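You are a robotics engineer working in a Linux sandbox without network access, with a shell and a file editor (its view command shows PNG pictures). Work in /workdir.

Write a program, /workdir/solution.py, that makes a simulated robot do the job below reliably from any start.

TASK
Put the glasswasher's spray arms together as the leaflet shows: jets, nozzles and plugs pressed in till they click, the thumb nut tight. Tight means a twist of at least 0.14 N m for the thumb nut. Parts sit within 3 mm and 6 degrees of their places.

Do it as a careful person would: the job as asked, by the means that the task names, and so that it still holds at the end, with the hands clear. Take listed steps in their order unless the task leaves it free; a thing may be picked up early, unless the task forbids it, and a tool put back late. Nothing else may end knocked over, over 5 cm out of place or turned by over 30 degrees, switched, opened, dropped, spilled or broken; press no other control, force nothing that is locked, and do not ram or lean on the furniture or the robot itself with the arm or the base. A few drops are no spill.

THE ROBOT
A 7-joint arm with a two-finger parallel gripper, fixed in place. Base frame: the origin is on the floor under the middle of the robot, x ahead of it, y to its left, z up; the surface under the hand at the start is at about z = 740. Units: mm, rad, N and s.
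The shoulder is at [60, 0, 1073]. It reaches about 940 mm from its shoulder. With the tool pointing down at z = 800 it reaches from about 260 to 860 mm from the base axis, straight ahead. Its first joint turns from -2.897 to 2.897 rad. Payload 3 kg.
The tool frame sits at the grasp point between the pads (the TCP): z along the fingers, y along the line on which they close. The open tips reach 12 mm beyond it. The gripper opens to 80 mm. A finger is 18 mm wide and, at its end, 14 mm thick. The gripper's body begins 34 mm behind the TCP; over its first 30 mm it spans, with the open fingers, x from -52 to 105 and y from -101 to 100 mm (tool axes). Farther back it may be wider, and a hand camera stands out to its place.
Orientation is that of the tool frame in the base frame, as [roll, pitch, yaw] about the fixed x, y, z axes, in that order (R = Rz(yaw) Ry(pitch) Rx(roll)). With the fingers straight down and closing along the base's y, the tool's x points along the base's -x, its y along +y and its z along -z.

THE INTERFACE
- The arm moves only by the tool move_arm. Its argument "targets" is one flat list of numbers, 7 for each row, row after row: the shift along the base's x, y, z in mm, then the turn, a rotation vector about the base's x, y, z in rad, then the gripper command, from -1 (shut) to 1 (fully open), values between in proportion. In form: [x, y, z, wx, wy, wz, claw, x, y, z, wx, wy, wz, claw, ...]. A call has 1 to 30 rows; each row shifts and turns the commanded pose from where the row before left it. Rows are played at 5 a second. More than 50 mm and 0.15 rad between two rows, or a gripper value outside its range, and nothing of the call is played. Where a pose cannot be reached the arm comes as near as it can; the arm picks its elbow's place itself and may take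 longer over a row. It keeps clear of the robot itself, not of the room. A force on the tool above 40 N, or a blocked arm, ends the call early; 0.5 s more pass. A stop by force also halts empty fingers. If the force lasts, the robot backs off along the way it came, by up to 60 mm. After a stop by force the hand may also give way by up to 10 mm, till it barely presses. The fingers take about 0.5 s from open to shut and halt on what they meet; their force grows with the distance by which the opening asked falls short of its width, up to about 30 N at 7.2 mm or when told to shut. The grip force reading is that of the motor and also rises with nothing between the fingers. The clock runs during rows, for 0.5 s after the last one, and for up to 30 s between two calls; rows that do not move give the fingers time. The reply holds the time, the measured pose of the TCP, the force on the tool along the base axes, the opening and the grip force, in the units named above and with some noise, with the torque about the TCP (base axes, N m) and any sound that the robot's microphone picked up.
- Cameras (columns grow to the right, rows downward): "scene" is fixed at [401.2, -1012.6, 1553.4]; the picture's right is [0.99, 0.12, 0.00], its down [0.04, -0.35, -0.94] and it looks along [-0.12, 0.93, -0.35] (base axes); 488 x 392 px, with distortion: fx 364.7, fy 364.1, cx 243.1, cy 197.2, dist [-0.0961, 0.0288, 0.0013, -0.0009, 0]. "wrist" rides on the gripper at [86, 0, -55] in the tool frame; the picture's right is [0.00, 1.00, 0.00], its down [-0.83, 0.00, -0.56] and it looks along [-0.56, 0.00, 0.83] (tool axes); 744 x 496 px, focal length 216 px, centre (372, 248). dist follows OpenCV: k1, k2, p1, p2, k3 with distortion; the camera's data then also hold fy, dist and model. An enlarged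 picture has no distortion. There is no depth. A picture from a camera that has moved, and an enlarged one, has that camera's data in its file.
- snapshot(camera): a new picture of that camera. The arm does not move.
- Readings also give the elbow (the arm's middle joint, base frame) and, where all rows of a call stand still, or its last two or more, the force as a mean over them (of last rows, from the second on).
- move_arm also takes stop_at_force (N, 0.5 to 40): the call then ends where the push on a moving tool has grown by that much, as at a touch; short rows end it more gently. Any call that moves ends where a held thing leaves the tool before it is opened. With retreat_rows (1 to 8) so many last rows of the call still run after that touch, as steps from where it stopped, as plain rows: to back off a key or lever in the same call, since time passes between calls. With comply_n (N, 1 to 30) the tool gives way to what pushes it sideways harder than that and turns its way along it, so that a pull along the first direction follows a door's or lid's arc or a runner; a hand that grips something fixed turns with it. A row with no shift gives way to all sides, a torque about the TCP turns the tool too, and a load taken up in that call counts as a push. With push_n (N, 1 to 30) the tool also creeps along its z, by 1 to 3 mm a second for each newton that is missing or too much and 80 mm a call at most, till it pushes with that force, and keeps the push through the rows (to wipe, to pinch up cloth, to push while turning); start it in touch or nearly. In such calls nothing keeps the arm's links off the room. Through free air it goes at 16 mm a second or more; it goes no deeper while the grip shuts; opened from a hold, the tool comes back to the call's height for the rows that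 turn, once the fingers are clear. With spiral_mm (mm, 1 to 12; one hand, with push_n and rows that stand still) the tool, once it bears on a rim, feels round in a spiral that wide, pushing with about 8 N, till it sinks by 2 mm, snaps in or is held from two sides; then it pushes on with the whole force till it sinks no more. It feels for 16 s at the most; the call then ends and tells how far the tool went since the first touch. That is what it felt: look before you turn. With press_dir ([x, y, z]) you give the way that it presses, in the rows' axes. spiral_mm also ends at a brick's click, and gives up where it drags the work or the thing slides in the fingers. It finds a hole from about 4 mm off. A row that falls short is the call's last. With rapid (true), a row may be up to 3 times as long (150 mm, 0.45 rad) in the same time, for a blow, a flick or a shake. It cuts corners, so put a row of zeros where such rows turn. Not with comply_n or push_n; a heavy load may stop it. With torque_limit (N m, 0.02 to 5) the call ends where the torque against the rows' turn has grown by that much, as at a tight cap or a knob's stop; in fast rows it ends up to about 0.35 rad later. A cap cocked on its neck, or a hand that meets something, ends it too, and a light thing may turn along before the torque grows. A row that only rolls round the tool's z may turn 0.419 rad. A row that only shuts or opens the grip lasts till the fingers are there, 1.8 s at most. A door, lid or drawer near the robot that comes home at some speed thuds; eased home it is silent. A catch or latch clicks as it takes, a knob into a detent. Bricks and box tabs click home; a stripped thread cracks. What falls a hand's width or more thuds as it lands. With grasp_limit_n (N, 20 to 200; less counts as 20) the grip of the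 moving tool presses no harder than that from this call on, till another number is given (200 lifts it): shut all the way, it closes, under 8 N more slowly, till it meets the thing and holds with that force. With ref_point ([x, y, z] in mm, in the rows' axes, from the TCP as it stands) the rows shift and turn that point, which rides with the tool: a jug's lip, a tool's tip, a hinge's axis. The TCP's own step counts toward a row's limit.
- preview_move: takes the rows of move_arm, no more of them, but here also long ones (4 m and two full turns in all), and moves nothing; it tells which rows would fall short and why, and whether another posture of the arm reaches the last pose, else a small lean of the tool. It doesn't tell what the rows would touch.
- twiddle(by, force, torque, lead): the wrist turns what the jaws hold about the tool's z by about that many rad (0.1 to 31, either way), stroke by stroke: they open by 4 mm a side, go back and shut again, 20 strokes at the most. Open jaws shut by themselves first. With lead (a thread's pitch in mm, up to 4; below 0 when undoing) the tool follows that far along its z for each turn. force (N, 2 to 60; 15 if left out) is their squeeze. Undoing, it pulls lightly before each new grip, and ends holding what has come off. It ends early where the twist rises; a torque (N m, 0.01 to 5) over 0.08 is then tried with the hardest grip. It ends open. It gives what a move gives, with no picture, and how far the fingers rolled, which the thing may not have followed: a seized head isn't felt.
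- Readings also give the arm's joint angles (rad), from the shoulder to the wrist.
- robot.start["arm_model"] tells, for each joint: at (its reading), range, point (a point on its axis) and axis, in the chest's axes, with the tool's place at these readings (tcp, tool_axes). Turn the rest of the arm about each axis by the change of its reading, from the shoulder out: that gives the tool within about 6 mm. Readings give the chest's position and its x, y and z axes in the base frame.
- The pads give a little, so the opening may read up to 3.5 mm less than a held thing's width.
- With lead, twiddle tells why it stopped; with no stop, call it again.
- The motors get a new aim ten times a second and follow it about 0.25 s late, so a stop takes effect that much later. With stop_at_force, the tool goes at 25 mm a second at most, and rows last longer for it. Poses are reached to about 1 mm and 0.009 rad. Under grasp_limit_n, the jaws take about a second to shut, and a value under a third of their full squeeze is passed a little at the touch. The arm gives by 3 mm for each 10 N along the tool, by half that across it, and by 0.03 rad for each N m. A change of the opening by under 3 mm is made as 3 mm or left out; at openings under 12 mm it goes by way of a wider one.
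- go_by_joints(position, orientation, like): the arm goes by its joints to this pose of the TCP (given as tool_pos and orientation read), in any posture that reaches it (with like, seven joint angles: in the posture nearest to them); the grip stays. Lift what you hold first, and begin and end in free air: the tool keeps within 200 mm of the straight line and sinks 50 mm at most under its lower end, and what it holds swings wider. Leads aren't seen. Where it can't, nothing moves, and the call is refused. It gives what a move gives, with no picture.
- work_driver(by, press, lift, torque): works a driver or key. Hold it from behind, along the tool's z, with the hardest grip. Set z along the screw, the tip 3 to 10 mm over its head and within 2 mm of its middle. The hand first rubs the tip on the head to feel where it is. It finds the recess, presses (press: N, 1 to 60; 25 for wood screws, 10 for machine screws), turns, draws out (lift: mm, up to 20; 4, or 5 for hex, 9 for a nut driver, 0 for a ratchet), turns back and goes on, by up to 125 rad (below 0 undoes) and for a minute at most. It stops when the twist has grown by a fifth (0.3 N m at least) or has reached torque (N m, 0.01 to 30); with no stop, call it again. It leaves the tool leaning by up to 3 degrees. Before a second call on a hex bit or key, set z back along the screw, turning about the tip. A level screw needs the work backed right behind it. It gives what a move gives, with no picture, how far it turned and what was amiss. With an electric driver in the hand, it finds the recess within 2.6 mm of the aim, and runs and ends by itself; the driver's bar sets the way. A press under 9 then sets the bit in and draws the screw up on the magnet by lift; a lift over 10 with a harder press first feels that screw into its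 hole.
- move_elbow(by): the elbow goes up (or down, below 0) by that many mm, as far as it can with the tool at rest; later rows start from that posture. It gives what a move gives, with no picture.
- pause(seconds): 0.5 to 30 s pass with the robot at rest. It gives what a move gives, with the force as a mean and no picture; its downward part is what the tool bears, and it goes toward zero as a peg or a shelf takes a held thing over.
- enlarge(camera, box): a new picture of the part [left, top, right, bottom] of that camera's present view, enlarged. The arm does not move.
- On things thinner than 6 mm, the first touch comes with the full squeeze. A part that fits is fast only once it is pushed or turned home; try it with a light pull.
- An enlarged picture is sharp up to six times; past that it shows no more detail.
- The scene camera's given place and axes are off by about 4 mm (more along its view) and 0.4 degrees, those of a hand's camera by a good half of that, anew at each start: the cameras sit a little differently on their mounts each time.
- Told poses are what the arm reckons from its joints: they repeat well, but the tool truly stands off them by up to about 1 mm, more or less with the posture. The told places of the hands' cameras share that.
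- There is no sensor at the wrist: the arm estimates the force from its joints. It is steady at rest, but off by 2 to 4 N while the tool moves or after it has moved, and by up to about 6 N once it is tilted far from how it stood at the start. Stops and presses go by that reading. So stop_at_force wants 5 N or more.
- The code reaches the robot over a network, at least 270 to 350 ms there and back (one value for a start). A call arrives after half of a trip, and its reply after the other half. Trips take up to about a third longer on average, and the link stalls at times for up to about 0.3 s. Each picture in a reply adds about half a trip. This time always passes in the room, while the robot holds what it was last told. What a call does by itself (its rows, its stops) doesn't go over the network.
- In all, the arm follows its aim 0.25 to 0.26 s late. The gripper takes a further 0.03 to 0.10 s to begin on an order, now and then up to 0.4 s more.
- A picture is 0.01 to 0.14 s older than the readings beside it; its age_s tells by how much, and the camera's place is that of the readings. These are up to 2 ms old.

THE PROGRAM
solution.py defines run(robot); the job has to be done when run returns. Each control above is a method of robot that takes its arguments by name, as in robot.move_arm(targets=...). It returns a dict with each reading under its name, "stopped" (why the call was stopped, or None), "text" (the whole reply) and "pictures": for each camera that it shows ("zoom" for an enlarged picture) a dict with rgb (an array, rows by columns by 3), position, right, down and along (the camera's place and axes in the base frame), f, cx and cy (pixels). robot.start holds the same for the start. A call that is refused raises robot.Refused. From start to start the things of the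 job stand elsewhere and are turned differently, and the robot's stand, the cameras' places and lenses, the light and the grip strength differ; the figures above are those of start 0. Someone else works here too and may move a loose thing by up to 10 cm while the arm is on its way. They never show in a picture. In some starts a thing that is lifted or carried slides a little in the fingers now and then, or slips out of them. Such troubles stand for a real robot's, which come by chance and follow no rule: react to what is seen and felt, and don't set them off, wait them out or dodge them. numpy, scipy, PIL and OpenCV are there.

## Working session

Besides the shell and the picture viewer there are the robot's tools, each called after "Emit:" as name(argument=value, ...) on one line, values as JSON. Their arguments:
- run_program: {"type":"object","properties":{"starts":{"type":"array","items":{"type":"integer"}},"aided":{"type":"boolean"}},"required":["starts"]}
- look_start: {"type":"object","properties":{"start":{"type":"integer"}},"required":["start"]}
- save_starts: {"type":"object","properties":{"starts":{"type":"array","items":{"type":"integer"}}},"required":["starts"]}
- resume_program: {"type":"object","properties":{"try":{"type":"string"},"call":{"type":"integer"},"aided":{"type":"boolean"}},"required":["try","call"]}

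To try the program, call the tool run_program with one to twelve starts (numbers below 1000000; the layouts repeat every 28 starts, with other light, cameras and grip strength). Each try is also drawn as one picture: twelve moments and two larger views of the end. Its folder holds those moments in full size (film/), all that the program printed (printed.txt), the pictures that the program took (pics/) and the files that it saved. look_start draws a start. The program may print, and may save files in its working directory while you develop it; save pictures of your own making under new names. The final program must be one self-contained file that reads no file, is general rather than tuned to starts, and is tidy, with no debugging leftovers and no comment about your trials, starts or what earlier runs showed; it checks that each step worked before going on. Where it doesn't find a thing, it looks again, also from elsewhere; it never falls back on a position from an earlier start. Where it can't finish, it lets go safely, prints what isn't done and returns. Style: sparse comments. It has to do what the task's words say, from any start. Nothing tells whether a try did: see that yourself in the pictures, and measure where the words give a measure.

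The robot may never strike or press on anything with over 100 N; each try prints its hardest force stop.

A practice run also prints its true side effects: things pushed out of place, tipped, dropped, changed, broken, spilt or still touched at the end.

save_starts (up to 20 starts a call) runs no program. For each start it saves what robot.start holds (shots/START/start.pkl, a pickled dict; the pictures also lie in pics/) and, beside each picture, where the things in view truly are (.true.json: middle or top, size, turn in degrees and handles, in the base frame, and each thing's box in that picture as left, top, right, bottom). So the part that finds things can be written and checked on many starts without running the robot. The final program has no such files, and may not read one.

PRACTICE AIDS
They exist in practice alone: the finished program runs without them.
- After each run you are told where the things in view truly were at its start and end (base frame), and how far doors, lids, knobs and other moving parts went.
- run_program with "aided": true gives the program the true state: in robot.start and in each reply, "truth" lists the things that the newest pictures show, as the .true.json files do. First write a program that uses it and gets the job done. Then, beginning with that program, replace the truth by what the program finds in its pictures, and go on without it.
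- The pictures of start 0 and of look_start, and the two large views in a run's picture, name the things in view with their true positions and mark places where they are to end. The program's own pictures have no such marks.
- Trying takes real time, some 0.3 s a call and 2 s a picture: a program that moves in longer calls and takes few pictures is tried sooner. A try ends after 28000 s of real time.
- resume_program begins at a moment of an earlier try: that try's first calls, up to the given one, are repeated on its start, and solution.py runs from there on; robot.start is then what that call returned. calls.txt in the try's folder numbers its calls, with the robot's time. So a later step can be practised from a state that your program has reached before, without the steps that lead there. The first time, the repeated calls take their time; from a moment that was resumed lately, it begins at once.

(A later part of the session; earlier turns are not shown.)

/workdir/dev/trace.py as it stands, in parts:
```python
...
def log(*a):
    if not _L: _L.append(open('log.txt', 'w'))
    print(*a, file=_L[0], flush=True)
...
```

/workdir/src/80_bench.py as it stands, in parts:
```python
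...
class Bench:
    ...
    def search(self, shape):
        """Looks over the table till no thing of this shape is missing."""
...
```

```bash
cd /workdir && cat dev/ld.py dev/ld2.py dev/lib.py dev/trace.py dev/build.sh dev/lg.sh dev/ed.py; ls runs | tail -30
```

```text
import sys,re; sys.path.insert(0,'/workdir/dev')
from lib import *
def cases(run):
    for d in sorted(glob.glob(f'/workdir/runs/{run}_start*')):
        cur=None; d=d.split('/')[-1]
        for l in open(f'/workdir/runs/{d}/log.txt'):
            m=re.search(r'\[(\d+)\] next_plan: ===== clock [\d.]+ ([a-z ]+) \[.*\] t(\d+) .*tilts (\S+)/(\S+)',l)
            if m: cur=SimpleNamespace(d=d,name=m[2],t=int(m[3]),tilt=int(m[5]),looks=[],res=[])
            m=re.search(r'\[(\d+)\] look_past_load',l)
            if m: cur.looks.append(int(m[1]))
            m=re.search(r'lower_in: (\w+) .* height (\S+)',l)
            if m:
                cur.res.append(m[1]=='True')
                if len(cur.res)==1: yield cur
def edged(sh):
    s=Shape(1.2); pr=sh.profile[1:-1]; s.sweep(pr,creases=[len(pr)-1]); s.blocks=sh.blocks
    if sh.orifice: s.spacing=.6; s.hole(sh.orifice,sh.high)
    return s
ED={s:edged(s) for s in (JET,PLUG,NOZZLE)}
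if __name__=='__main__':
  out=[]
  for c in cases(sys.argv[1]):
    sh=SH[c.name]
    if not sh.profile: continue
    g=moment(c.d,c.looks[0])[0].hand.load
    for k,n in enumerate(c.looks[:2]):
        J,v=moment(c.d,n); H=J.hand; start=g.moved(H.pos,H.R); side=H.R[:,1]; across=unit(np.cross(start.pos-v.eye,side)); ax=np.column_stack([np.cross(side,across),side,across])
        others=nearby(J.bench.things(),H.pos,120); w=Window(sh,head_middle(start),[v],others,0.6); r=[]
        def rec(t): r.append([t.support,(head_middle(Thing(sh,t.pos,t.R))-head_middle(start))@across,(t.pos-start.pos)@side,np.degrees(rotvec(t.R@start.R.T)@side)])
        for turn in (.005,.08): rec(w.fit(start.copy(),8,[.7,1,2,.005,turn,.005],ax))
        for turn in (.005,.08):
            t=Thing(ED[sh],start.pos+r[0][1]*across*(r[0][0]>.6),start.R); fit(t,[v],(2.5,1.5,1,.7,.5),[.3,1,2,.005,turn,.005],others,ax); rec(t)
        out.append((c.d,c.name,c.t,c.tilt,n,k,c.res[0],np.array(r)))
  pickle.dump(out,open('/tmp/ld.pkl','wb'))
import sys,re; sys.path.insert(0,'/workdir/dev')
from ld import *
out=[]
for c in cases(sys.argv[1]):
    sh=SH[c.name]
    if sh in ARMS: continue
    g=moment(c.d,c.looks[0])[0].hand.load
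    for k,n in enumerate(c.looks[:2]):
        J,v=moment(c.d,n); H=J.hand; start=g.moved(H.pos,H.R); side=H.R[:,1]; ray=unit(head_middle(start)-v.eye); across=unit(np.cross(ray,side)); ax=np.column_stack([np.cross(side,across),side,across])
        others=nearby(J.bench.things(),H.pos,120); r=[]
        for slide in (0,3,6,10):
            t=Thing(ED.get(sh,sh),start.pos-slide*UP,start.R); fit(t,[v],(3,2,1.2,.8,.6),[3,1,2,.005,.04 if sh.profile else .005,.005],others,ax)
            d=head_middle(Thing(sh,t.pos,t.R))-head_middle(start)
            r.append([t.support-.002*slide,d@ray,d@side,d@across,np.degrees(rotvec(t.R@start.R.T)@side),-ray[2],-across[2],slide])
        out.append((c.d,c.name,c.t,c.tilt,n,k,c.res[0],np.array(max(r))))
pickle.dump(out,open('/tmp/ld.pkl','wb'))
import glob,json,pickle,time,os,sys
exec(''.join(open(f).read() for f in sorted(glob.glob('/workdir/src/*.py'))))
np.set_printoptions(precision=2,suppress=True,linewidth=200)
def load(f):
    c=json.load(open(f[:-4]+'.json')); c['rgb']=cv2.imread(f)[...,::-1].copy(); return c
def save(f,im):
    im=np.asarray(im)
    if im.dtype!=np.uint8: im=np.clip(im*140,0,255).astype(np.uint8)
    cv2.imwrite(f,im[...,::-1] if im.ndim==3 else im)
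def truth(s):
    seen={}
    for c in('scene','wrist'):
        for t in json.load(open(f'/workdir/shots/{s%28}/pics/000_{c}.true.json'))['things']: seen[(t['name'],tuple(t['centre']))]=t
    return list(seen.values())
def tile(ims,cols):
    h=max(i.shape[0] for i in ims); w=max(i.shape[1] for i in ims); out=np.zeros((h*-(-len(ims)//cols),w*cols,3),ims[0].dtype)
    for k,i in enumerate(ims): out[k//cols*h:k//cols*h+i.shape[0],k%cols*w:k%cols*w+i.shape[1]]=i if i.ndim==3 else i[...,None]
    return out
def draw(v,things,others=(),im=None,col=(255,0,255)):
    im=v.raw.copy() if im is None else im
    for t in things:
        for u in v.project(visible_edges(t,v,others)[0]): cv2.circle(im,tuple(np.round(u*8).astype(int)),6,col,-1,cv2.LINE_AA,3)
    return im
def dims(make,x,sets,reaches=(3,2,1.5,1,1,.7,.7,.5),lens=None,slack=level(20,1,.1,.003)):
    """sets: list of (thing, views)"""
    from scipy.spatial import cKDTree
    x=np.array(x,float); x0=x.copy(); n=len(x); z0=[t.pos.copy() for t,_ in sets]
    for reach in reaches:
        S=make(*x); P=[make(*(x+.004*np.eye(n)[i])) for i in range(n)]; T=cKDTree(S.edges[:,0]); J=[];O=[];W=[]
        N=n+6*len(sets)+6
        for k,(t,vs) in enumerate(sets):
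            t.shape=S
            for v in vs:
                p,m,o,w,px=match_edges(t,v,reach)
                if not len(p): continue
                i=T.query(t.local(p))[1]; j=np.zeros((len(p),N))
                for c,q in enumerate(P):
                    if len(q.edges)==len(S.edges): j[:,c]=(((q.edges[i,0]-S.edges[i,0])@t.R.T)*m).sum(1)/.004
                j[:,n+6*k:n+6*k+6]=np.c_[m,np.cross(p-t.pos,m)]
                if lens: j[:,-6:]=-np.c_[np.cross(p-v.eye,m)@v.axes/200,m@v.axes]
                J.append(j);O.append(o);W.append(w/np.hypot(.1,.3*px)**2/9)
        J,O,W=map(np.concatenate,(J,O,W)); s=np.zeros(N); pr=np.diag(1/np.r_[np.ones(n)*2,np.tile(slack,len(sets)),np.ones(6)]**2)
        d=np.r_[x-x0,np.concatenate([np.r_[t.pos-z,rotvec(t.R@rot_z(t.yaw).T)] for (t,_),z in zip(sets,z0)]),np.zeros(6)]
        for wd in(2,3,4):
            w=W/(1+((O-J@s)/(reach/wd))**2)**2; H=J.T*w@J+pr; s=np.linalg.solve(H,J.T@(w*O)-pr@d)
        x+=s[:n]
        for k,(t,vs) in enumerate(sets):
            t.pos=t.pos+s[n+6*k:n+6*k+3]; t.R=rot(s[n+6*k+3:n+6*k+6])@t.R
        if lens:
            lens.error=lens.error+s[-6:]
            for t,vs in sets:
                for v in vs: v.mount(lens.error)
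    print(make.__name__,dict(zip(make.__code__.co_varnames,np.round(x,2).tolist())),'sd',np.sqrt(np.diag(np.linalg.inv(H)))[:n],'med',np.median(abs(O)).round(3),[t.pos for t,_ in sets][:3],lens.error if lens else '')
    return x
def views(d,lens=None):
    L=lens or Lens(); out=[]
    for tag,pos,R,w,told,f,c,png in pickle.load(open(d+'/views.pkl','rb')):
        v=View(dict(rgb=cv2.imdecode(png,1),position=told[0],right=told[1][:,0],down=told[1][:,1],along=told[1][:,2],f=f,cx=c[0]+.5,cy=c[1]+.5),L)
        v.hide([Thing(fingers(w),pos,R),Thing(HAND_FRONT,pos,R)],2.5); v.tag=tag; v.hand=(pos,R,w); out.append(v)
    if lens is None: balance(out[0],out[0].raw[465:])
    return out
SH={s.name:s for s in(JET,PLUG,NOZZLE,BUSH,SPACER,WASHER,NUT,HUB,WASH_ARM,RINSE_ARM)}; SH.update(tray=TRAY,rack=RACK,leaflet=LEAFLET)
def crop(v,t,size=110,half=22,name=None,others=(),dots=True):
    c=head_middle(t) if hasattr(t.shape,'band') else t.pos; u=v.project(c); k=size/2/(half*v.f/max(v.depth(c),1))
    im=np.clip(v.raw*v.lens.gain*150,0,255).astype(np.uint8) if name is None else np.repeat(np.clip(v.map(name)*170,0,255).astype(np.uint8)[...,None],3,2)
    M=np.array([[k,0,size/2-k*u[0]],[0,k,size/2-k*u[1]]]); im=cv2.warpAffine(im,M,(size,size),flags=cv2.INTER_CUBIC)
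    if dots:
      for p in v.project(visible_edges(t,v,others)[0]):
        p=np.round(M@np.r_[p,1]).astype(int)
        if 0<=p.min() and p.max()<size: im[p[1],p[0]]=(255,0,255) if t.shape.colour!='red' else (0,255,0)
    return im
SH.update(table=TABLE.shape)
def unpk(t):
    if t is None: return None
    if isinstance(t[0],str): return TABLE if t[0]=='table' else Thing(SH[t[0]],t[1],t[2])
    s=Shape(); s.blocks=t[0]; return Thing(s,t[1],t[2])
class Fake:
    class Refused(Exception): pass
    def __init__(s,n): s.start=pickle.load(open(f'/workdir/shots/{n%28}/start.pkl','rb'))
def job_from(W,n=0):
    J=Job(Fake(n)); B=J.bench; B.fixtures=[unpk(t) for t in W['fixtures']]; B.loose=[unpk(t) for t in W['loose']]
    B.trays=[t for t in B.fixtures if t.shape is TRAY]; B.rack=([t for t in B.fixtures if t.shape is RACK]+[None])[0]; B.stand=unpk(W['stand'])
    for t in W['mounted']: B.add_mounted(unpk(t))
    B.wanted={SH[k]:v for k,v in W['wanted'].items()}; J.hand.q=W['q']; J.hand.load=unpk(W['load']); J.hand.lens.error=W['err']; J.hand.lens.gain=W['gain']
    return J
def moment(d,n):
    pos,R,w,told,f,c,err,gain,jpg,W=pickle.load(open(f'/workdir/runs/{d}/v{n:04d}.pkl','rb'))
    J=job_from(W,int(d.split('start')[1].split('_')[0])); H=J.hand; H.pos,H.R,H.width=pos,R,w
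    v=View(dict(rgb=cv2.imdecode(jpg,1)[...,::-1].copy(),position=told[0],right=told[1][:,0],down=told[1][:,1],along=told[1][:,2],f=f,cx=c[0]+.5,cy=c[1]+.5),H.lens)
    v.hide([H.body(),Thing(HAND_FRONT,pos,R)],1.2); return J,v
def shots(d,a=0,b=9999): return [n for n in sorted(int(f[-8:-4]) for f in glob.glob(f'/workdir/runs/{d}/v*.pkl')) if a<=n<=b]
def overlay(d,n,dots=True):
    J,v=moment(d,n); B=J.bench; im=v.raw.copy()
    if dots:
        ld=[J.hand.carried()] if J.hand.load else []
        im=draw(v,[B.stand,*[t for t in B.loose+B.fixtures if len(t.shape.edges)]],ld,im); im=draw(v,ld,(),im,(0,255,255))
    cv2.putText(im,str(n),(5,25),0,.9,(255,0,0),2); return im
def sheet(d,ns,cols=3,k=.6,dots=True): save('/workdir/pics/m.png',cv2.resize(tile([overlay(d,n,dots) for n in ns],cols),None,fx=k,fy=k,interpolation=cv2.INTER_AREA))


# ---- development tracing
import pickle, time, traceback, functools
np.set_printoptions(precision=2, suppress=True, linewidth=220)
_L = []
def log(*a):
    if not _L: _L.append(open('log.txt', 'w'))
    print(*a, file=_L[0], flush=True)
def _nm(t): return getattr(t.shape, 'name', 'x')
def _ds(t): return f"{_nm(t)} {t.pos.round(1)} t{np.degrees(np.arccos(np.clip(t.axis[2], -1, 1))):.0f} s{t.support:.2f}"
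_S = SimpleNamespace(n=0, clock=0, calls=0, job=None, pics=0)
def _wrap(cls, name, after=None, before=None):
    f = getattr(cls, name)
    @functools.wraps(f)
    def g(self, *a, **k):
        b = before(self, *a, **k) if before else None; t = time.process_time()
        try: r = f(self, *a, **k)
        except Retry as e:
            if not getattr(e, 'told', 0): log(f'[{_S.calls}] RETRY in {name}: {e} | {_S.job.hand.pos} w{_S.job.hand.width} {_S.job.hand.stopped}'); e.told = 1
            raise
        if after:
            m = after(self, r, b, *a, **k)
            if m: log(f'[{_S.calls}] {name}:', m, f'({time.process_time() - t:.0f}s)' if time.process_time() - t > 3 else '')
        return r
    setattr(cls, name, g)
def _read(self, r, b, reply):
    _S.calls += 1; _S.clock = reply.get('clock', 0)
    if len(_L) < 2: log('start'); _L.append(open('full.txt', 'w'))
    print(f'[{_S.calls}] {_S.clock} {self.pos} F{self.force} M{np.array(reply.get("moment", 0))} w{self.width} {(self.stopped or "")[:40]}', file=_L[1], flush=True)
    h = [l for l in reply.get('text', '').split('\n') if 'heard' in l]
    if self.stopped or h or 'rolled' in self.text: return f'{self.pos} F{self.force} w{self.width} {(self.stopped or "")[:70]} {h or ""}'
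_wrap(Hand, 'read', _read)
def _look(self, v, b, *a, **k):
    _S.calls += 1; v.n = _S.calls
    pickle.dump((self.pos, self.R, self.width, v.told, v.f, v.centre, self.lens.error, self.lens.gain, cv2.imencode('.jpg', v.raw[..., ::-1], [1, 97])[1], _world()), open(f'v{v.n:04d}.pkl', 'wb'))
_SH = {**{s: s.name for s in (*KIT, HUB)}, TRAY: 'tray', RACK: 'rack', LEAFLET: 'leaflet', TABLE.shape: 'table'}
def _pk(t): return t and (_SH.get(t.shape, t.shape.blocks), t.pos, t.R)
def _world():
    B = _S.job.bench
    return dict(fixtures=[_pk(t) for t in B.fixtures], loose=[_pk(t) for t in B.loose], mounted=[_pk(t) for t in B.mounted], stand=_pk(B.stand), load=_pk(B.hand.load), wanted={s.name: n for s, n in B.wanted.items()}, q=B.hand.q, err=B.hand.lens.error, gain=B.hand.lens.gain)
_wrap(Hand, 'look', _look)
def _survey(self, r, b):
    pickle.dump(_world(), open('world.pkl', 'wb'))
    return f'clock {_S.clock} cal {self.hand.lens.error} rack s{self.rack.support:.2f} hub {self.stand.pos} s{self.stand.support:.2f} fixtures {len(self.fixtures)} missing {[s.name for s in KIT if self.missing(s)]}\n  ' + '\n  '.join(_ds(t) for t in self.loose)
_wrap(Bench, 'survey', _survey)
_wrap(Bench, 'scan', lambda s, r, b, m, h, *a: f'{m} {h} new: {[_ds(t) for t in s.loose if t not in b]} gone: {[_ds(t) for t in b if t not in s.loose]}', lambda s, *a: s.loose[:])
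_wrap(Bench, 'follow_loose', lambda s, r, b, p, v: f'{r} d{p.pos - b.pos} a{np.degrees(norm(rotvec(p.R @ b.R.T))):.1f} s{p.support:.2f}', lambda s, p, v: p.copy())
_wrap(Bench, 'follow_stand', lambda s, r, b, *a: f'{r} d{s.stand.pos - b.pos} r{np.degrees(rotvec(s.stand.R @ b.R.T))} s{s.stand.support:.2f}', lambda s, *a: s.stand.copy())
_wrap(Bench, 'find_stand', lambda s, r, b: _ds(s.stand))
def _tl(R): return round(np.degrees(np.arctan2(R[2, 0], -R[2, 2])))
_wrap(Job, 'next_plan', lambda s, p, b, *a: f'===== clock {_S.clock} {_ds(p.part)} cost {p.cost:.2f} w{p.grip.width:.0f} tilts {_tl(p.part.R @ p.take_turn)}/{_tl(p.target.R @ p.held.R.T)} held {p.held.pos.round(0)} lift {p.lift} seat {p.seat.pos[:2].round(0) if p.seat else None} at {p.target.pos.round(0)}')
_wrap(Job, 'take', lambda s, r, b: f'w{s.hand.width}')
_wrap(Job, 'look_past_load', lambda s, r, b, v: f'd{s.hand.load.pos - s.gripped.pos} r{np.degrees(rotvec(s.hand.load.R @ s.gripped.R.T))[1]:.1f} s{s.hand.load.support:.2f}')
_wrap(Job, 'lower_in', lambda s, r, b, e, n: f'{r} {n} height {s.height_over(s.plan.seat):.1f} F{s.hand.force}')
_wrap(Job, 'press_home', lambda s, r, b, seat: f'{s.hand.clicks > b} {_nm(seat)} {seat.pos[:2].round(0)}', lambda s, seat: s.hand.clicks)
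_wrap(Job, 'bring')
_wrap(Job, 'seated', lambda s, r, b, *a: f'{r} {_ds(_S.fit)} d{_S.fit.pos - s.bench.placed(a[0]).pos}')
_wrap(Job, 'screw_down', lambda s, r, b: s.hand.text.replace('\n', ' | ')[:500])
_wrap(Hand, 'trace', lambda s, r, b, q: 'REFUSED go_by_joints')
_wrap(Window, 'fit', lambda s, r, b, *a, **k: setattr(_S, 'fit', r))
_fit = fit
def fit(*a, **k): _S.fit = _fit(*a, **k); return _S.fit
for _n in ('set_down', 'mount', 'put_back'): _wrap(Job, _n)
_init = Job.__init__
def _new(self, robot): _S.job = self; _S.calls = -1; _init(self, robot)
Job.__init__ = _new
_run = run
def run(robot):
    try: _run(robot)
    except Exception: log(traceback.format_exc()); print('EXCEPTION')
    log('END clock', _S.clock, 'cpu', round(time.process_time()))
#!/bin/bash
cd /workdir; cat src/*.py dev/trace.py "$@" > solution.py; python3 -c "import ast;ast.parse(open('solution.py').read())"
#!/bin/bash
# usage: lg.sh dir [from to] : brief log
f=/workdir/runs/$1/log.txt
if [ -n "$2" ]; then awk -v a=$2 -v b=$3 '{n=substr($1,2)+0} /^\[[0-9]+\]/ && n>=a && n<=b' $f; else grep -E "${P:-RETRY|False|END|Error|find_stand|thud|left the|File}" $f; fi | sed 's/  */ /g; s/\[ /[/g; s/follow_//; s/look_past_//; s/stopped in row [0-9]*: the force on the tool changed[^|]*/TOUCH/; s/wash //g; s/rinse nozzle/nozzle/g; s/end plug/plug/g; s/===== //'"; s/'//g" | cut -c1-${W:-210}
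def sub(f,a,b):
    f='/workdir/src/'+f if not f.startswith('/') else f
    s=open(f).read(); assert s.count(a)==1,(f,a[:60],s.count(a)); open(f,'w').write(s.replace(a,b))
def cut(f,a,b,new):
    """replace from marker a up to (not including) marker b; b None = end"""
    f='/workdir/src/'+f if not f.startswith('/') else f
    s=open(f).read(); assert s.count(a)==1,(f,a,s.count(a)); i=s.index(a); j=len(s) if b is None else s.index(b,i+1); open(f,'w').write(s[:i]+new+s[j:])
020_start20
021_start28
021_start29
021_start30
021_start31
021_start32
021_start33
021_start34
021_start35
021_start36
021_start37
021_start38
021_start39
022_start29
022_start30
022_start33
022_start36
023_start30
024_start40
024_start41
024_start42
024_start43
024_start44
024_start45
024_start46
024_start47
024_start48
024_start49
024_start50
024_start51
```

```bash
cd /workdir && cat dev/st3.py dev/rk.py dev/sim.py; df -h /workdir | tail -1
```

```text
import re,sys,glob
for d in sorted(glob.glob(f'/workdir/runs/{sys.argv[1]}_start*')):
    cur=None; looks=[]; res=[]
    def flush():
        if cur and res and (len(res)>1 or not res[0][0] or any(float(l[3])<.8 for l in looks[:2])) and cur[1].split()[-1] in('jet','plug','nozzle'):
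            print(d[-2:],cur[0],cur[1].split()[-1],cur[2],'|',' '.join(f"{l[0]}:d[{' '.join(l[1].split())}] r{l[2]} s{l[3]}" for l in looks[:3]),'|',[r[1] for r in res][:8])
    for l in open(d+'/log.txt'):
        m=re.search(r'\[(\d+)\] next_plan: ===== clock [\d.]+ ([a-z ]+) \[.*tilts (\S+)',l)
        if m: flush(); cur=m.groups(); looks=[]; res=[]
        m=re.search(r'\[(\d+)\] look_past_load: d\[([^\]]*)\] r(\S+) s(\S+)',l)
        if m: looks.append(m.groups())
        m=re.search(r'lower_in: (\w+) .* height (\S+)',l)
        if m: res.append((m[1]=='True',float(m[2])))
    flush()
import sys,re; sys.path.insert(0,'/workdir/dev')
from ld import *
PIVOT=np.array([0,0,97.])
for d in sorted(glob.glob(f'/workdir/runs/{sys.argv[1]}_start*')):
    d=d.split('/')[-1]; cur=None; out=[]
    for l in open(f'/workdir/runs/{d}/log.txt'):
        m=re.search(r'next_plan: ===== clock [\d.]+ ([a-z ]+) \[.*seat (\[[^\]]*\]|None)',l)
        if m: cur=(m[1],m[2]); k=0
        m=re.search(r'\[(\d+)\] look_past_load',l)
        if m and cur[0]=='rinse nozzle' and cur[1]!='None':
            k+=1
            if k>1: continue
            J,v=moment(d,int(m[1])); B=J.bench; v.hide([J.hand.carried()],2.5); y=float(cur[1][1:-1].split()[1])
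            sh=merged([p.moved(-PIVOT,np.eye(3)) for p in B.mounted if p.shape in(RINSE_ARM,NOZZLE)]); T=[]
            for turn in (0,.05,-.05,.1,-.1):
                for rock in (0,.06,-.06):
                    t=Thing(sh,B.stand.world(PIVOT),rot_z(B.stand.yaw+turn)@rot([rock,0,0])); T.append(fit(t,[v],(5,3,2,1.5,1,.8),[1.5,1.5,.5,.04,.01,.1],(),t.R))
            t=max(T,key=lambda t:t.support); s0=B.stand.copy(); ok=B.follow_stand([v]); hole=np.array([0,y,105.])
            out.append(f"{y:.0f}{[round(p.pos[1]) for p in B.mounted if p.shape is NOZZLE]} rock {t.R[2,1]*125:.1f} s{t.support:.2f}/{B.stand.support*ok:.2f} dxy {norm((t.world(hole-PIVOT)-B.stand.world(hole))[:2]):.1f}")
    print(d[-2:],' | '.join(out),flush=True)
"""nominal offline run of the planner"""
import sys; sys.path.insert(0,'/workdir/dev')
import lib
from s1 import *
def tl(R): return round(np.degrees(np.arctan2(R[2, 0], -R[2, 2])))
def world(d):
    f=f'/tmp/w_{d}.pkl'; n=int(d.split('start')[1])
    if not os.path.exists(f):
        J,vs,n=setup(d); B=J.bench; B.loose=[t for t in B.loose if t.shape in ARMS]
        B.gather(vs,box(B.trays[0].pos,(290,320),B.trays[0].yaw),[s for s in KIT if s not in ARMS])
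        W=pickle.load(open(f'/workdir/runs/{d}/world.pkl','rb')); W['loose']=[(t.shape.name,t.pos,t.R) for t in B.loose]; pickle.dump(W,open(f,'wb'))
    return job_from(pickle.load(open(f,'rb')),n)
def state(B):
    pk=lambda t:(next((k for k,v in SH.items() if v is t.shape),t.shape.blocks),t.pos,t.R)
    return dict(fixtures=[pk(t) for t in B.fixtures],loose=[pk(t) for t in B.loose],mounted=[pk(t) for t in B.mounted],stand=pk(B.stand),load=None,wanted={s.name:n for s,n in B.wanted.items()},q=B.hand.q,err=np.zeros(6),gain=np.ones(3))
def sim(d):
    J=world(d); B=J.bench; B.scan=lambda *a:None; out=[]; t0=time.time(); worst=0
    for shape in (BUSH, WASH_ARM, JET, PLUG, SPACER, RINSE_ARM, NOZZLE, WASHER, NUT):
        free=seats(shape); k=0
        while free:
            t1=time.time(); k+=1
            try:
                if k>3*KIT[shape]+2: raise Retry('loop')
                p=J.next_plan(shape,free)
            except Retry as e:
                pickle.dump((state(B),[s.pos for s in free]),open(f'/tmp/f_{d}_{shape.name.split()[1]}.pkl','wb'))
                out.append(f'\n  FAIL {e} {[ds(t) for t in B.loose if t.shape is shape]} free {[s.pos[:2].round() for s in free]}\n ')
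                B.loose=[t for t in B.loose if t.shape is not shape]
                for s in free: B.add_mounted(s)
                break
            worst=max(worst,time.time()-t1)
            part=p.part; B.loose.remove(part); t=round(np.degrees(np.arccos(np.clip(part.axis[2],-1,1))))
            a,b=tl(part.R@p.take_turn),tl(p.target.R@p.held.R.T); nm=part.shape.name.split()[1][:3]
            if p.seat:
                if shape is WASH_ARM: B.stand.R=rot_z(p.target.yaw)
                B.add_mounted(p.seat); free.remove(p.seat); B.wanted[shape]-=1
                out.append(f'{nm}:{p.cost:.1f}(t{t} {a}/{b} L{p.lift:.0f})' if p.cost>1.2 else nm[0])
            else:
                s=part.shape; T=p.target
                if s.profile and abs(T.axis[2])<.6: T=Thing(s,at_height(T.pos,s.radius+(TRAY_Z if distance_to(B.trays,at_height(T.pos,TABLE_Z+2),1.)<0 else TABLE_Z)),rot_z(bearing(T.axis))@rot([0,np.pi/2,0]))
                B.loose.append(T); out.append(f'[{nm} t{t} aside{"" if p.grip.true else "G"}{"RACK" if T.axis[2]>.99 and s.profile else ""} {p.cost:.1f} {a}/{b}]')
    print(d[4:],f'{time.time()-t0:.0f}s max {worst:.0f}s',' '.join(out),flush=True)
if __name__=='__main__':
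    for d in sys.argv[1:]: sim(d)
/dev/vda        252G  3.5G   78G   5% /
```

```bash
cd /workdir && cat > /tmp/li.py <<'E'
import re,glob,sys
from collections import defaultdict
D=defaultdict(list)
for d in sorted(glob.glob(f'/workdir/runs/{sys.argv[1]}_start*')):
    cur=None
    for l in open(d+'/log.txt'):
        m=re.search(r'\[(\d+)\] next_plan: ===== clock [\d.]+ ([a-z ]+) \[.*tilts \S+/(\S+).*lift (\S+) seat (\[[^\]]*\]|None)',l)
        if m: cur=m.groups()
        m=re.search(r'\[(\d+)\] lower_in: (\w+) .* height (\S+) F\[([^\]]*)\]',l)
        if m and cur[1].split()[-1] in('jet','plug','nozzle'):
            r=abs(float(cur[4][1:-1].split()[1])) if 'nozzle' in cur[1] else 0
            D[cur[1],r].append(f"{d[-2:]}@{m[1]}:t{cur[2]}L{cur[3][:3]} {m[2][0]} h{m[3]} F{m[4].split()[2]}")
for k,v in D.items():
    print(k,len(v)); print(' | '.join(v if 'nozzle' in k[0] else [x for x in v if 'L1.0 T' not in x]+v[:8]))
E
python3 /tmp/li.py 024
```

```text
('wash jet', 0) 101
40@153:t-12L3.0 T h3.1 F0. | 40@218:t24L3.0 T h4.3 F4.9 | 40@257:t12L3.0 T h3.3 F-0.1 | 40@289:t0L3.0 T h2.6 F1.3 | 40@321:t0L1.0 F h9.9 F1.7 | 40@327:t0L1.0 F h10.5 F1.4 | 40@333:t0L1.0 F h7.6 F2.6 | 40@339:t0L1.0 F h9.7 F2.1 | 40@345:t0L1.0 F h9.5 F0.5 | 40@351:t0L1.0 F h11.1 F0.9 | 40@357:t0L1.0 F h6.4 F2.9 | 40@367:t0L1.0 F h9.1 F3.4 | 40@373:t0L1.0 F h10.5 F0.5 | 40@379:t0L1.0 F h7.2 F1.1 | 40@385:t0L1.0 F h9.2 F3.4 | 40@391:t0L1.0 F h9.0 F2.7 | 40@397:t0L1.0 F h10.3 F1.8 | 40@403:t0L1.0 F h6.5 F0.7 | 40@451:t12L1.0 F h14.2 F1.8 | 40@457:t12L1.0 F h14.2 F3.4 | 40@463:t12L1.0 F h5.8 F2.2 | 40@469:t12L1.0 F h6.1 F2.4 | 40@541:t68L3.0 T h4.0 F1.6 | 41@81:t24L3.0 T h2.6 F-0.1 | 41@110:t-12L3.0 T h2.9 F0.4 | 42@200:t12L3.0 T h2.3 F2.5 | 42@228:t0L3.0 T h2.5 F3.3 | 42@291:t12L1.0 F h4.9 F2. | 43@84:t84L3.0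 T h2.6 F-1.6 | 43@117:t76L3.0 T h2.8 F-1.6 | 43@149:t12L3.0 T h3.1 F0.9 | 43@181:t12L3.0 F h8.9 F2.6 | 43@186:t12L3.0 T h4.0 F4.2 | 44@166:t12L3.0 T h2.5 F1.1 | 44@197:t12L3.0 T h2.8 F0. | 45@85:t12L1.0 F h7.0 F2. | 45@121:t0L3.0 T h3.5 F2.9 | 45@151:t0L3.0 T h2.1 F2.3 | 45@182:t0L1.0 F h6.2 F4.1 | 45@188:t0L1.0 F h7.3 F3.2 | 45@251:t0L3.0 T h3.7 F2.5 | 46@84:t84L3.0 F h8.6 F1.7 | 46@90:t84L3.0 F h9.4 F0.8 | 46@95:t84L3.0 T h3.3 F-0.9 | 46@159:t68L3.0 T h3.8 F-1.1 | 46@248:t76L3.0 T h2.7 F2.9 | 46@283:t0L3.0 T h3.3 F0.1 | 46@344:t68L3.0 T h3.4 F0.4 | 46@377:t12L3.0 T h2.7 F0.7 | 47@79:t-12L3.0 T h4.0 F-0.2 | 47@151:t76L3.0 T h2.7 F0.3 | 47@186:t0L3.0 F h7.4 F13.1 | 47@192:t0L3.0 T h3.3 F2.7 | 47@227:t12L3.0 T h3.2 F1.7 | 47@256:t0L1.0 F h6.3 F2.6 | 48@83:t0L3.0 T h2.6 F1.6 | 48@114:t0L3.0 T h3.2 F1.2 | 48@252:t0L3.0 T h2.3 F1.8 | 49@84:t76L3.0 T h3.0 F2.9 | 49@151:t76L3.0 T h3.2 F2.8 | 49@184:t12L3.0 T h2.1 F0.6 | 49@218:t12L3.0 T h3.1 F1.6 | 50@89:t68L3.0 T h2.8 F1.5 | 50@147:t68L3.0 T h3.1 F1. | 50@180:t12L3.0 T h2.0 F1.9 | 50@209:t12L3.0 T h2.5 F0.8 | 51@83:t76L3.0 T h3.0 F4.1 | 51@118:t0L3.0 T h3.2 F-1.1 | 51@179:t12L3.0 T h3.2 F-0.6 | 40@153:t-12L3.0 T h3.1 F0. | 40@183:t0L1.0 T h0.8 F-0.1 | 40@218:t24L3.0 T h4.3 F4.9 | 40@257:t12L3.0 T h3.3 F-0.1 | 40@289:t0L3.0 T h2.6 F1.3 | 40@321:t0L1.0 F h9.9 F1.7 | 40@327:t0L1.0 F h10.5 F1.4 | 40@333:t0L1.0 F h7.6 F2.6
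('end plug', 0) 23
41@291:t68L3.0 T h2.9 F-2.4 | 41@357:t68L3.0 T h3.1 F0.3 | 44@255:t-12L3.0 T h4.4 F5.4 | 44@288:t0L3.0 T h2.9 F2.3 | 46@453:t68L3.0 T h3.5 F2.3 | 46@489:t0L1.0 F h7.1 F2.6 | 49@336:t84L3.0 T h2.7 F0.8 | 50@325:t33L3.0 T h2.8 F2.2 | 50@384:t68L3.0 T h3.4 F2.4 | 40@575:t0L1.0 T h1.4 F1.4 | 40@627:t0L1.0 T h1.5 F4.6 | 41@291:t68L3.0 T h2.9 F-2.4 | 41@357:t68L3.0 T h3.1 F0.3 | 43@280:t0L1.0 T h0.9 F-0.5 | 43@315:t0L1.0 T h4.0 F8. | 44@255:t-12L3.0 T h4.4 F5.4 | 44@288:t0L3.0 T h2.9 F2.3
('rinse nozzle', 65.0) 24
40@747:t84L3.0 T h2.6 F-0.7 | 40@791:t76L3.0 F h1.5 F7.4 | 40@797:t76L3.0 T h2.8 F0.5 | 41@472:t76L3.0 T h-1.0 F-2.1 | 41@543:t68L4.5 T h4.7 F-1.8 | 43@472:t76L3.0 T h1.1 F4.4 | 43@539:t68L3.0 T h2.0 F-4.7 | 43@603:t68L3.0 T h2.8 F-3. | 44@394:t68L3.0 T h1.6 F2.5 | 44@559:t60L3.0 T h2.2 F-1.4 | 45@417:t76L1.0 T h-0.3 F1.6 | 45@477:t76L1.0 T h0.1 F1.9 | 46@602:t76L3.0 T h2.0 F6.1 | 46@636:t0L1.0 T h-0.5 F5. | 47@481:t76L3.0 T h3.2 F-2.7 | 47@569:t76L3.0 T h1.4 F3.5 | 48@416:t39L1.0 T h0.0 F0.6 | 48@503:t76L3.0 T h2.6 F2.9 | 49@475:t68L1.0 T h0.9 F1.7 | 49@507:t0L1.0 T h-0.8 F3.5 | 50@497:t76L1.0 T h-0.7 F5.1 | 50@582:t76L3.0 T h1.9 F-2. | 51@423:t76L3.0 T h2.5 F0.3 | 51@463:t0L1.0 T h-0.7 F0.1
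('rinse nozzle', 125.0) 23
40@830:t0L1.0 T h0.9 F1. | 40@945:t0L1.0 T h0.3 F0.8 | 41@577:t0L1.0 T h1.2 F0.2 | 41@621:t12L1.0 T h1.1 F0.2 | 43@398:t90L4.5 T h4.3 F-4.1 | 43@635:t0L1.0 T h0.4 F-0.4 | 44@462:t76L1.0 T h0.2 F-2.8 | 44@589:t0L1.0 T h0.6 F0.8 | 45@509:t0L1.0 T h0.9 F0.7 | 45@545:t0L1.0 T h0.4 F2.2 | 46@671:t0L1.0 T h0.7 F0.9 | 46@715:t0L1.0 T h0.2 F0.6 | 47@655:t76L3.0 T h3.4 F0.9 | 47@694:t76L3.0 T h3.2 F1.2 | 47@737:t0L1.0 T h1.0 F1.6 | 48@536:t0L1.0 T h-1.0 F3.5 | 48@574:t0L1.0 T h0.7 F-0.1 | 49@538:t0L1.0 T h0.5 F0.5 | 49@577:t0L1.0 T h0.9 F0.3 | 50@614:t0L1.0 T h0.7 F-0.9 | 50@696:t0L1.0 T h-0.5 F0.1 | 51@495:t0L1.0 T h0.8 F-1.5 | 51@540:t0L1.0 T h1.1 F-1.2
```

```bash
cd /workdir && for x in "43 394 398" "47 651 655" "47 690 694" "40 826 830" "40 787 797" "44 458 462" "48 532 536" "43 535 540" "43 311 315" "47 182 192" "44 251 255"; do set -- $x; echo "-- $x"; awk -v a=$2 -v b=$3 '{n=substr($1,2)+0} n>=a && n<=b' runs/024_start$1/full.txt | sed 's/  */ /g'; done
```

```text
-- 43 394 398
[394] 710.0 [158.4 498.5 866.9] F[ 0.4 7.4 -4.2] M[ 0.16 0.18 -0.92] w15.2 
[396] 712.1 [159.7 499.3 863.7] F[-0.1 6. -4. ] M[ 0.08 0.16 -0.78] w15.2 
[397] 714.8 [159.9 499.4 850.3] F[ 1.3 4.9 -2.4] M[-0.02 0.17 -0.74] w15.2 
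[398] 716.6 [159.7 499.6 856.4] F[ 1.5 5.6 -4.1] M[ 0.07 0.08 -0.77] w15.2 
-- 47 651 655
[651] 1252.8 [-32.2 526.2 874.6] F[-1.7 0.1 1.5] M[ 0.13 0.48 -0.21] w15.3 
[653] 1254.8 [-32.1 526.1 871.9] F[-0.3 0.6 3.1] M[-0.08 0.54 -0.07] w15.3 
[654] 1257.6 [-31.9 526.1 858.3] F[1.8 4.7 2.7] M[-0.09 0.58 0.01] w15.3 
[655] 1259.3 [-32.5 525.5 864.4] F[-1.3 0.4 0.9] M[ 0.07 0.47 -0.19] w15.3 
-- 47 690 694
[690] 1336.1 [-23.4 530.3 870.6] F[-1.7 3.8 2.1] M[0.05 0.11 0.09] w15.3 
[692] 1338.0 [-24.1 531. 868.4] F[-1.3 4.6 0.6] M[0.04 0.22 0.12] w15.3 
[693] 1341.0 [-24.4 529.4 852.5] F[-1.3 3.3 2.2] M[0. 0.17 0.19] w15.3 
[694] 1342.8 [-24.3 530.3 859.8] F[-2. 3.8 1.2] M[0.04 0.18 0.14] w15.3 
-- 40 826 830
[826] 1530.7 [451.1 393.1 874.7] F[-2.5 -0.2 1.2] M[-0.02 -0.25 -0.04] w15.9 
[828] 1532.7 [450.1 392.8 871.2] F[-2.5 -0.3 1.1] M[ 0.04 -0.15 -0.08] w15.9 
[829] 1535.8 [451.6 392.5 854.9] F[-4.6 -0.5 2.9] M[ 0.14 -0.35 0.01] w15.9 
[830] 1537.7 [450.8 393.2 861.1] F[-2.6 0.3 1. ] M[-0.08 -0.13 -0.16] w15.9 
-- 40 787 797
[787] 1465.7 [485.6 578.9 873.9] F[-2.8 1.4 0.4] M[ 0.07 -0.19 -0.56] w15.5 
[789] 1467.9 [485.4 579.9 871.5] F[-3. 0.9 -0.2] M[ 0.1 -0.25 -0.63] w15.5 
[790] 1470.3 [485.8 580.5 863. ] F[-2.1 2.3 4.9] M[ 0.08 -0.21 -0.33] w15.5 
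[791] 1471.6 [485.8 580.5 862.1] F[-2.2 2.1 7.4] M[ 0.06 -0.21 -0.41] w15.5 
[792] 1473.1 [484.9 578.8 871. ] F[-2.5 1.3 -1.3] M[ 0.02 -0.4 -0.57] w15.5 
[793] 1474.2 [486. 580.2 873.6] F[-2.9 0.7 -1. ] M[-0.01 -0.46 -0.54] w15.5 
[795] 1476.3 [487.6 579.6 872.8] F[-3.3 1.2 -0.2] M[-0.02 -0.27 -0.48] w15.5 
[796] 1478.9 [487.3 579.3 859.5] F[-2.9 0.4 0.9] M[ 0. -0.23 -0.48] w15.5 
[797] 1480.4 [488.1 579.5 862.9] F[-3.2 0. 0.5] M[-0.05 -0.25 -0.51] w15.5 
-- 44 458 462
[458] 832.6 [-117.7 676. 875.1] F[-2.7 3. -0.5] M[-0.07 0.22 -0.05] w15.4 
[460] 834.4 [-118.5 676.1 872.6] F[-2.7 2.4 -1.1] M[ 0.03 0.21 -0.05] w15.4 
[461] 837.6 [-119.3 676.2 856.6] F[-4.8 1.6 1.9] M[-0.06 0.22 0.08] w15.4 
[462] 839.2 [-118.3 675.4 861.4] F[-7.1 1.9 -2.8] M[ 0.1 0.06 -0.38] w15.4 
-- 48 532 536
[533] 966.6 [-49.5 759.2 871.1] F[ 0.4 -0.3 1.9] M[0.17 0.04 0.14] w16.0 
[534] 969.6 [-49.9 760.5 857.8] F[-1.7 2.5 6.1] M[-0.19 0.05 0.16] w16.0 
[535] 971.0 [-50.6 760.4 856.3] F[-3. 4.1 7.9] M[-0.11 0. 0.19] w16.0 
[536] 972.7 [-49.8 759.1 859.1] F[-4.2 5.8 3.5] M[0.12 0.13 0.11] w16.0 
-- 43 535 540
[535] 982.2 [ 11.2 618.9 879.9] F[-1.7 3.6 -4.4] M[ 0.11 -0.03 -0.73] w15.6 
[537] 984.3 [ 10. 617.8 876.5] F[-1.5 3.3 -3.6] M[ 0.06 -0.03 -0.67] w15.6 
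[538] 986.8 [ 9.9 618.2 866.1] F[-1.1 3.2 -3. ] M[ 0.03 -0.09 -0.56] w15.6 
[539] 988.1 [ 10. 617.4 867.4] F[-0.9 3.5 -4.7] M[ 0.07 -0.16 -0.68] w15.6 
[540] 989.4 [ 9.8 617.5 867.5] F[-0.9 3.5 -4.6] M[ 0.06 -0.16 -0.69] w22.6 
-- 43 311 315
[311] 561.0 [-21.6 474.5 834.3] F[2. 1.5 1.1] M[-0.17 0.14 -0.13] w22.6 
[313] 563.1 [-21.1 474.3 831.6] F[1.2 1.4 0.8] M[-0.12 0.06 -0.18] w22.6 
[314] 565.8 [-21.6 475.6 823.9] F[0.6 2. 2.5] M[-0.13 -0.02 -0.06] w22.6 stopped in row 8: the force on the tool 
[315] 567.2 [-20.5 474.9 823.5] F[0.1 1.1 8. ] M[-0.17 0.04 -0.11] w22.6 
-- 47 182 192
[182] 381.6 [ -0.8 662.4 834. ] F[-0.5 -0.5 -0.2] M[ 0.05 -0.12 -0.01] w19.9 
[184] 383.6 [ -0.8 662.4 831.1] F[-1.4 -1. 2.3] M[ 0.12 -0.31 -0.03] w19.9 
[185] 385.7 [ -1.1 662.3 827. ] F[-1.6 -1. 7.2] M[ 0.13 -0.21 0.03] w19.9 
[186] 387.1 [ -0.8 663. 827.1] F[-0.9 -2.9 13.1] M[ 0.11 -0.22 0.04] w19.9 
[187] 388.4 [ -1.3 662. 827.3] F[-2. 0.5 3. ] M[ 0.15 -0.24 0. ] w19.9 
[188] 389.6 [ -0.2 661.2 832.1] F[-1.6 -1.5 0.4] M[ 0.12 -0.22 -0.15] w19.9 
[189] 390.7 [ -1. 661.8 832.9] F[-2.4 -2.2 -0.6] M[ 0.22 -0.28 -0.17] w19.9 
[191] 392.9 [ 2. 660.4 831.5] F[0.6 1.3 1.5] M[-0.1 0.05 -0.11] w19.9 
[192] 394.9 [ 0.5 660.7 823. ] F[-4.6 -1.6 2.7] M[ 0.22 -0.27 -0.13] w19.9 
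-- 44 251 255
[251] 442.7 [ 31.9 791.8 834.5] F[0.6 1.4 1.8] M[-0.15 0.33 0.26] w22.4 
[253] 444.4 [ 31.7 792.1 833.4] F[-0.5 1.1 0.1] M[-0.1 0.25 0.09] w22.4 
[254] 446.4 [ 31.2 792.7 826.2] F[-0.2 3.4 4.1] M[-0.09 0.16 0.19] w22.4 
[255] 447.6 [ 30.9 793. 825.9] F[0.4 5.2 5.4] M[-0.04 0.17 0.18] w22.4 
```

```bash
cd /workdir && for s in 40 41 42 43 44 45 46 47 48 49 50 51; do echo "== $s"; grep -n -A40 "next_plan.*thumb nut" runs/024_start$s/log.txt | grep -E "lower_in|screw_down|seated|read: .*w[0-9]|RETRY" | sed 's/  */ /g' | cut -c1-200 | grep -v "stopped in row" | head -9; done 2>&1 | cut -c1-220 | head -90
```

```text
== 40
== 41
271-[716] lower_in: True (0, 0) height 10.7 F[-1.3 1.6 0. ] 
272-[717] read: [ 5.5 684.1 875.4] F[ 1.4 -1.2 0.9] w54.6 
273-[718] read: [ 5.2 684.1 870.9] F[ 0.1 -0.1 -0.9] w54.2 
274-[719] read: [ 5.5 683.6 869.4] F[ 1.3 -1.4 -0.5] w54.6 the twist at the wrist rose to the torque asked for 
275-[719] screw_down: clock: 1508.0 | tool_pos: [5.5, 683.6, 869.4] | orientation: [3.136, 0.002, -2.534] | force: [1.3, -1.4, -0.5] | mean force: [1.3, -0.96, -0.39] | moment: [0.2, 0.12, -0.05] | wi
277-[723] seated: True thumb nut [ 4.8 684.4 856. ] t0 s0.64 d[0.6 0.2 0.23] 
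== 42
== 43
276-[687] RETRY in take: the part is not where it was | [412.7 706.7 953.9] w39.8 None
285-[704] lower_in: True (0, 0) height 11.0 F[-1.8 3.8 1.6] 
286-[705] read: [ 67. 583.1 878.9] F[0.7 0.6 1.1] w54.2 
287-[706] read: [ 66.2 583.6 875.8] F[-0.2 0.2 1.3] w54.2 
288-[707] read: [ 66.6 583.2 874.7] F[0.9 1.4 0.5] w54.2 the twist at the wrist rose to the torque asked for 
289-[707] screw_down: clock: 1467.3 | tool_pos: [66.6, 583.2, 874.7] | orientation: [3.135, -0.004, -0.782] | force: [0.9, 1.4, 0.5] | mean force: [0.7, 1.37, 0.46] | moment: [-0.15, -0.02, -0.22] | w
291-[711] seated: True thumb nut [ 64.6 583. 856.3] t0 s0.57 d[-1.14 -0.17 0.83] 
== 44
272-[659] lower_in: True (0, 0) height 13.3 F[0.2 0.2 4.5] 
273-[660] read: [ 5.9 658.6 884.6] F[0.5 0.2 0.6] w53.7 
274-[661] read: [ 6.7 658.1 880.8] F[-1.1 1.5 1.3] w52.9 
275-[662] read: [ 5.7 658.7 879.6] F[2.4 0.1 0.5] w52.1 the twist at the wrist rose to the torque asked for 
276-[662] screw_down: clock: 1369.1 | tool_pos: [5.7, 658.7, 879.6] | orientation: [-3.135, 0.016, -0.654] | force: [2.4, 0.1, 0.5] | mean force: [2.32, -0.04, 0.44] | moment: [0.02, 0.3, -0.05] | wid
278-[666] seated: True thumb nut [ 4.6 660.7 855.3] t0 s0.60 d[-0.19 -0.13 -0.25] 
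== 45
266-[607] lower_in: True (0, 0) height 12.1 F[ 1.6 -0.8 3.2] 
267-[608] read: [ 60.7 543.4 883.3] F[-0.5 -0.7 0.8] w54.5 
268-[609] read: [ 59.9 543.7 881.5] F[-0.5 0.3 0.9] w54.5 
269-[610] read: [ 60.5 543.6 880.2] F[0.5 0.2 2. ] w55.0 the twist at the wrist rose to the torque asked for 
270-[610] screw_down: clock: 1243.8 | tool_pos: [60.5, 543.6, 880.2] | orientation: [-3.136, -0.009, -0.473] | force: [0.5, 0.2, 2.0] | mean force: [0.5, 0.17, 1.91] | moment: [-0.19, -0.07, 0.21] | w
272-[614] seated: True thumb nut [ 60.2 544.8 855. ] t0 s0.57 d[-0.44 -0.44 -0.37] 
== 46
303-[772] lower_in: True (0, 0) height 12.3 F[1.7 3.1 0.9] 
304-[773] read: [363.5 443.3 879.4] F[-1.6 -0.5 1.6] w54.5 
305-[774] read: [363.1 443.5 876.1] F[-1.6 -0.3 -1. ] w54.5 
306-[775] read: [362. 443.9 874.2] F[-2. 0.3 -0.2] w54.1 the twist at the wrist rose to the torque asked for 
307-[775] screw_down: clock: 1648.5 | tool_pos: [362.0, 443.9, 874.2] | orientation: [3.128, -0.009, 2.649] | force: [-2.0, 0.3, -0.2] | mean force: [-2.28, 0.2, 0.13] | moment: [-0.06, -0.34, -0.11] 
309-[779] seated: True thumb nut [364.5 443.3 854.5] t0 s0.63 d[ 0.02 -0.12 -0.01] 
== 47
323-[821] lower_in: True (0, 0) height 13.9 F[ 0.3 -3. 9.1] 
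324-[822] read: [ 36. 640.2 878.6] F[ 0.5 -0.3 -1.3] w54.0 
325-[823] read: [ 36.6 639.8 874.9] F[ 0. -0.8 1.1] w54.0 
326-[824] read: [ 36.3 640.5 873.8] F[ 0.2 -0.2 -0.7] w52.5 the twist at the wrist rose to the torque asked for 
327-[824] screw_down: clock: 1715.4 | tool_pos: [36.3, 640.5, 873.8] | orientation: [3.138, 0.012, -2.506] | force: [0.2, -0.2, -0.7] | mean force: [0.16, -0.19, -0.67] | moment: [0.2, 0.13, 0.15] | w
329-[828] seated: True thumb nut [ 35.6 639.8 856.1] t0 s0.73 d[ 0.75 -0.26 0.73] 
== 48
269-[663] lower_in: True (0, 0) height 11.9 F[-0.2 1.2 0.8] 
270-[664] read: [ 26.7 662.3 880.9] F[ 1.1 0.4 -0.3] w54.1 
271-[665] read: [ 27.6 662.6 878.6] F[0.7 1.1 1.2] w54.0 
272-[666] read: [ 28. 663.1 877.7] F[0.7 0.5 0.4] w53.6 the twist at the wrist rose to the torque asked for 
273-[666] screw_down: clock: 1341.8 | tool_pos: [28.0, 663.1, 877.7] | orientation: [3.136, -0.002, -2.529] | force: [0.7, 0.5, 0.4] | mean force: [0.47, 0.51, 0.64] | moment: [0.0, 0.11, 0.05] | widt
275-[670] seated: True thumb nut [ 28.7 662.2 856.1] t0 s0.83 d[ 1.04 -1.08 0.17] 
== 49
261-[638] lower_in: True (0, 0) height 11.8 F[ 0.7 -0.8 1.4] 
262-[639] read: [ 21.7 546.3 879.9] F[ 1. -0.3 0.8] w52.1 
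263-[640] read: [ 22.5 545.9 877. ] F[-0.1 -0.9 0.6] w52.1 
264-[641] read: [ 22.3 546.2 875.6] F[-0.2 1.3 0.2] w52.1 the twist at the wrist rose to the torque asked for 
265-[641] screw_down: clock: 1333.4 | tool_pos: [22.3, 546.2, 875.6] | orientation: [-3.133, 0.0, -0.091] | force: [-0.2, 1.3, 0.2] | mean force: [0.03, 0.72, 0.74] | moment: [-0.1, 0.17, -0.01] | wid
267-[645] seated: True thumb nut [ 21.9 545.6 854.7] t0 s0.53 d[-0.49 -0.03 0.01] 
== 50
300-[798] lower_in: True (0, 0) height 14.0 F[ 0.7 -1.8 4.8] 
301-[799] read: [ 97.4 605.1 882. ] F[-0.7 -1.5 2.2] w7.3 the grip shut on nothing ['heard: thud'] 
302-[800] read: [ 99.3 603.4 881.1] F[-0.2 -0.4 -0.9] w14.2 
303-[801] read: [ 99.4 603. 881.4] F[ 2.2 -1.2 -0.5] w14.2 
304-[802] read: [ 99.4 603.6 881.1] F[-0.8 -0.9 -0.1] w14.2 it turns too hard, or the strokes slip, at about 0.13 N m 
305-[803] read: [ 99.8 603.6 881.3] F[ 0.8 -0.4 -0.2] w14.4 
306-[803] screw_down: clock: 1758.3 | tool_pos: [99.8, 603.6, 881.3] | orientation: [-3.134, -0.018, 2.414] | force: [0.8, -0.4, -0.2] | mean force: [0.9, -0.22, -0.87] | moment: [-0.01, 0.23, -0.12] 
308-[807] seated: True thumb nut [100.4 603.7 854.4] t0 s0.42 d[ 0.36 -0.79 0.29] 
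== 51
253-[602] lower_in: True (0, 0) height 14.0 F[ 0.6 -1.4 3.5] 
254-[603] read: [432. 533. 879.4] F[ 1.1 -0.3 -1.4] w54.3 
255-[604] read: [432.1 533.2 876.6] F[ 1.5 -0.4 0. ] w54.0 
256-[605] read: [431.9 532.7 875.3] F[ 0.5 1. -2.8] w53.7 the twist at the wrist rose to the torque asked for 
257-[605] screw_down: clock: 1234.3 | tool_pos: [431.9, 532.7, 875.3] | orientation: [-3.141, 0.0, -1.894] | force: [0.5, 1.0, -2.8] | mean force: [0.37, 0.93, -2.8] | moment: [-0.19, -0.01, -0.13] | 
259-[609] seated: True thumb nut [433.4 533.8 855.5] t0 s0.59 d[-0.15 0.38 0.66] 
```

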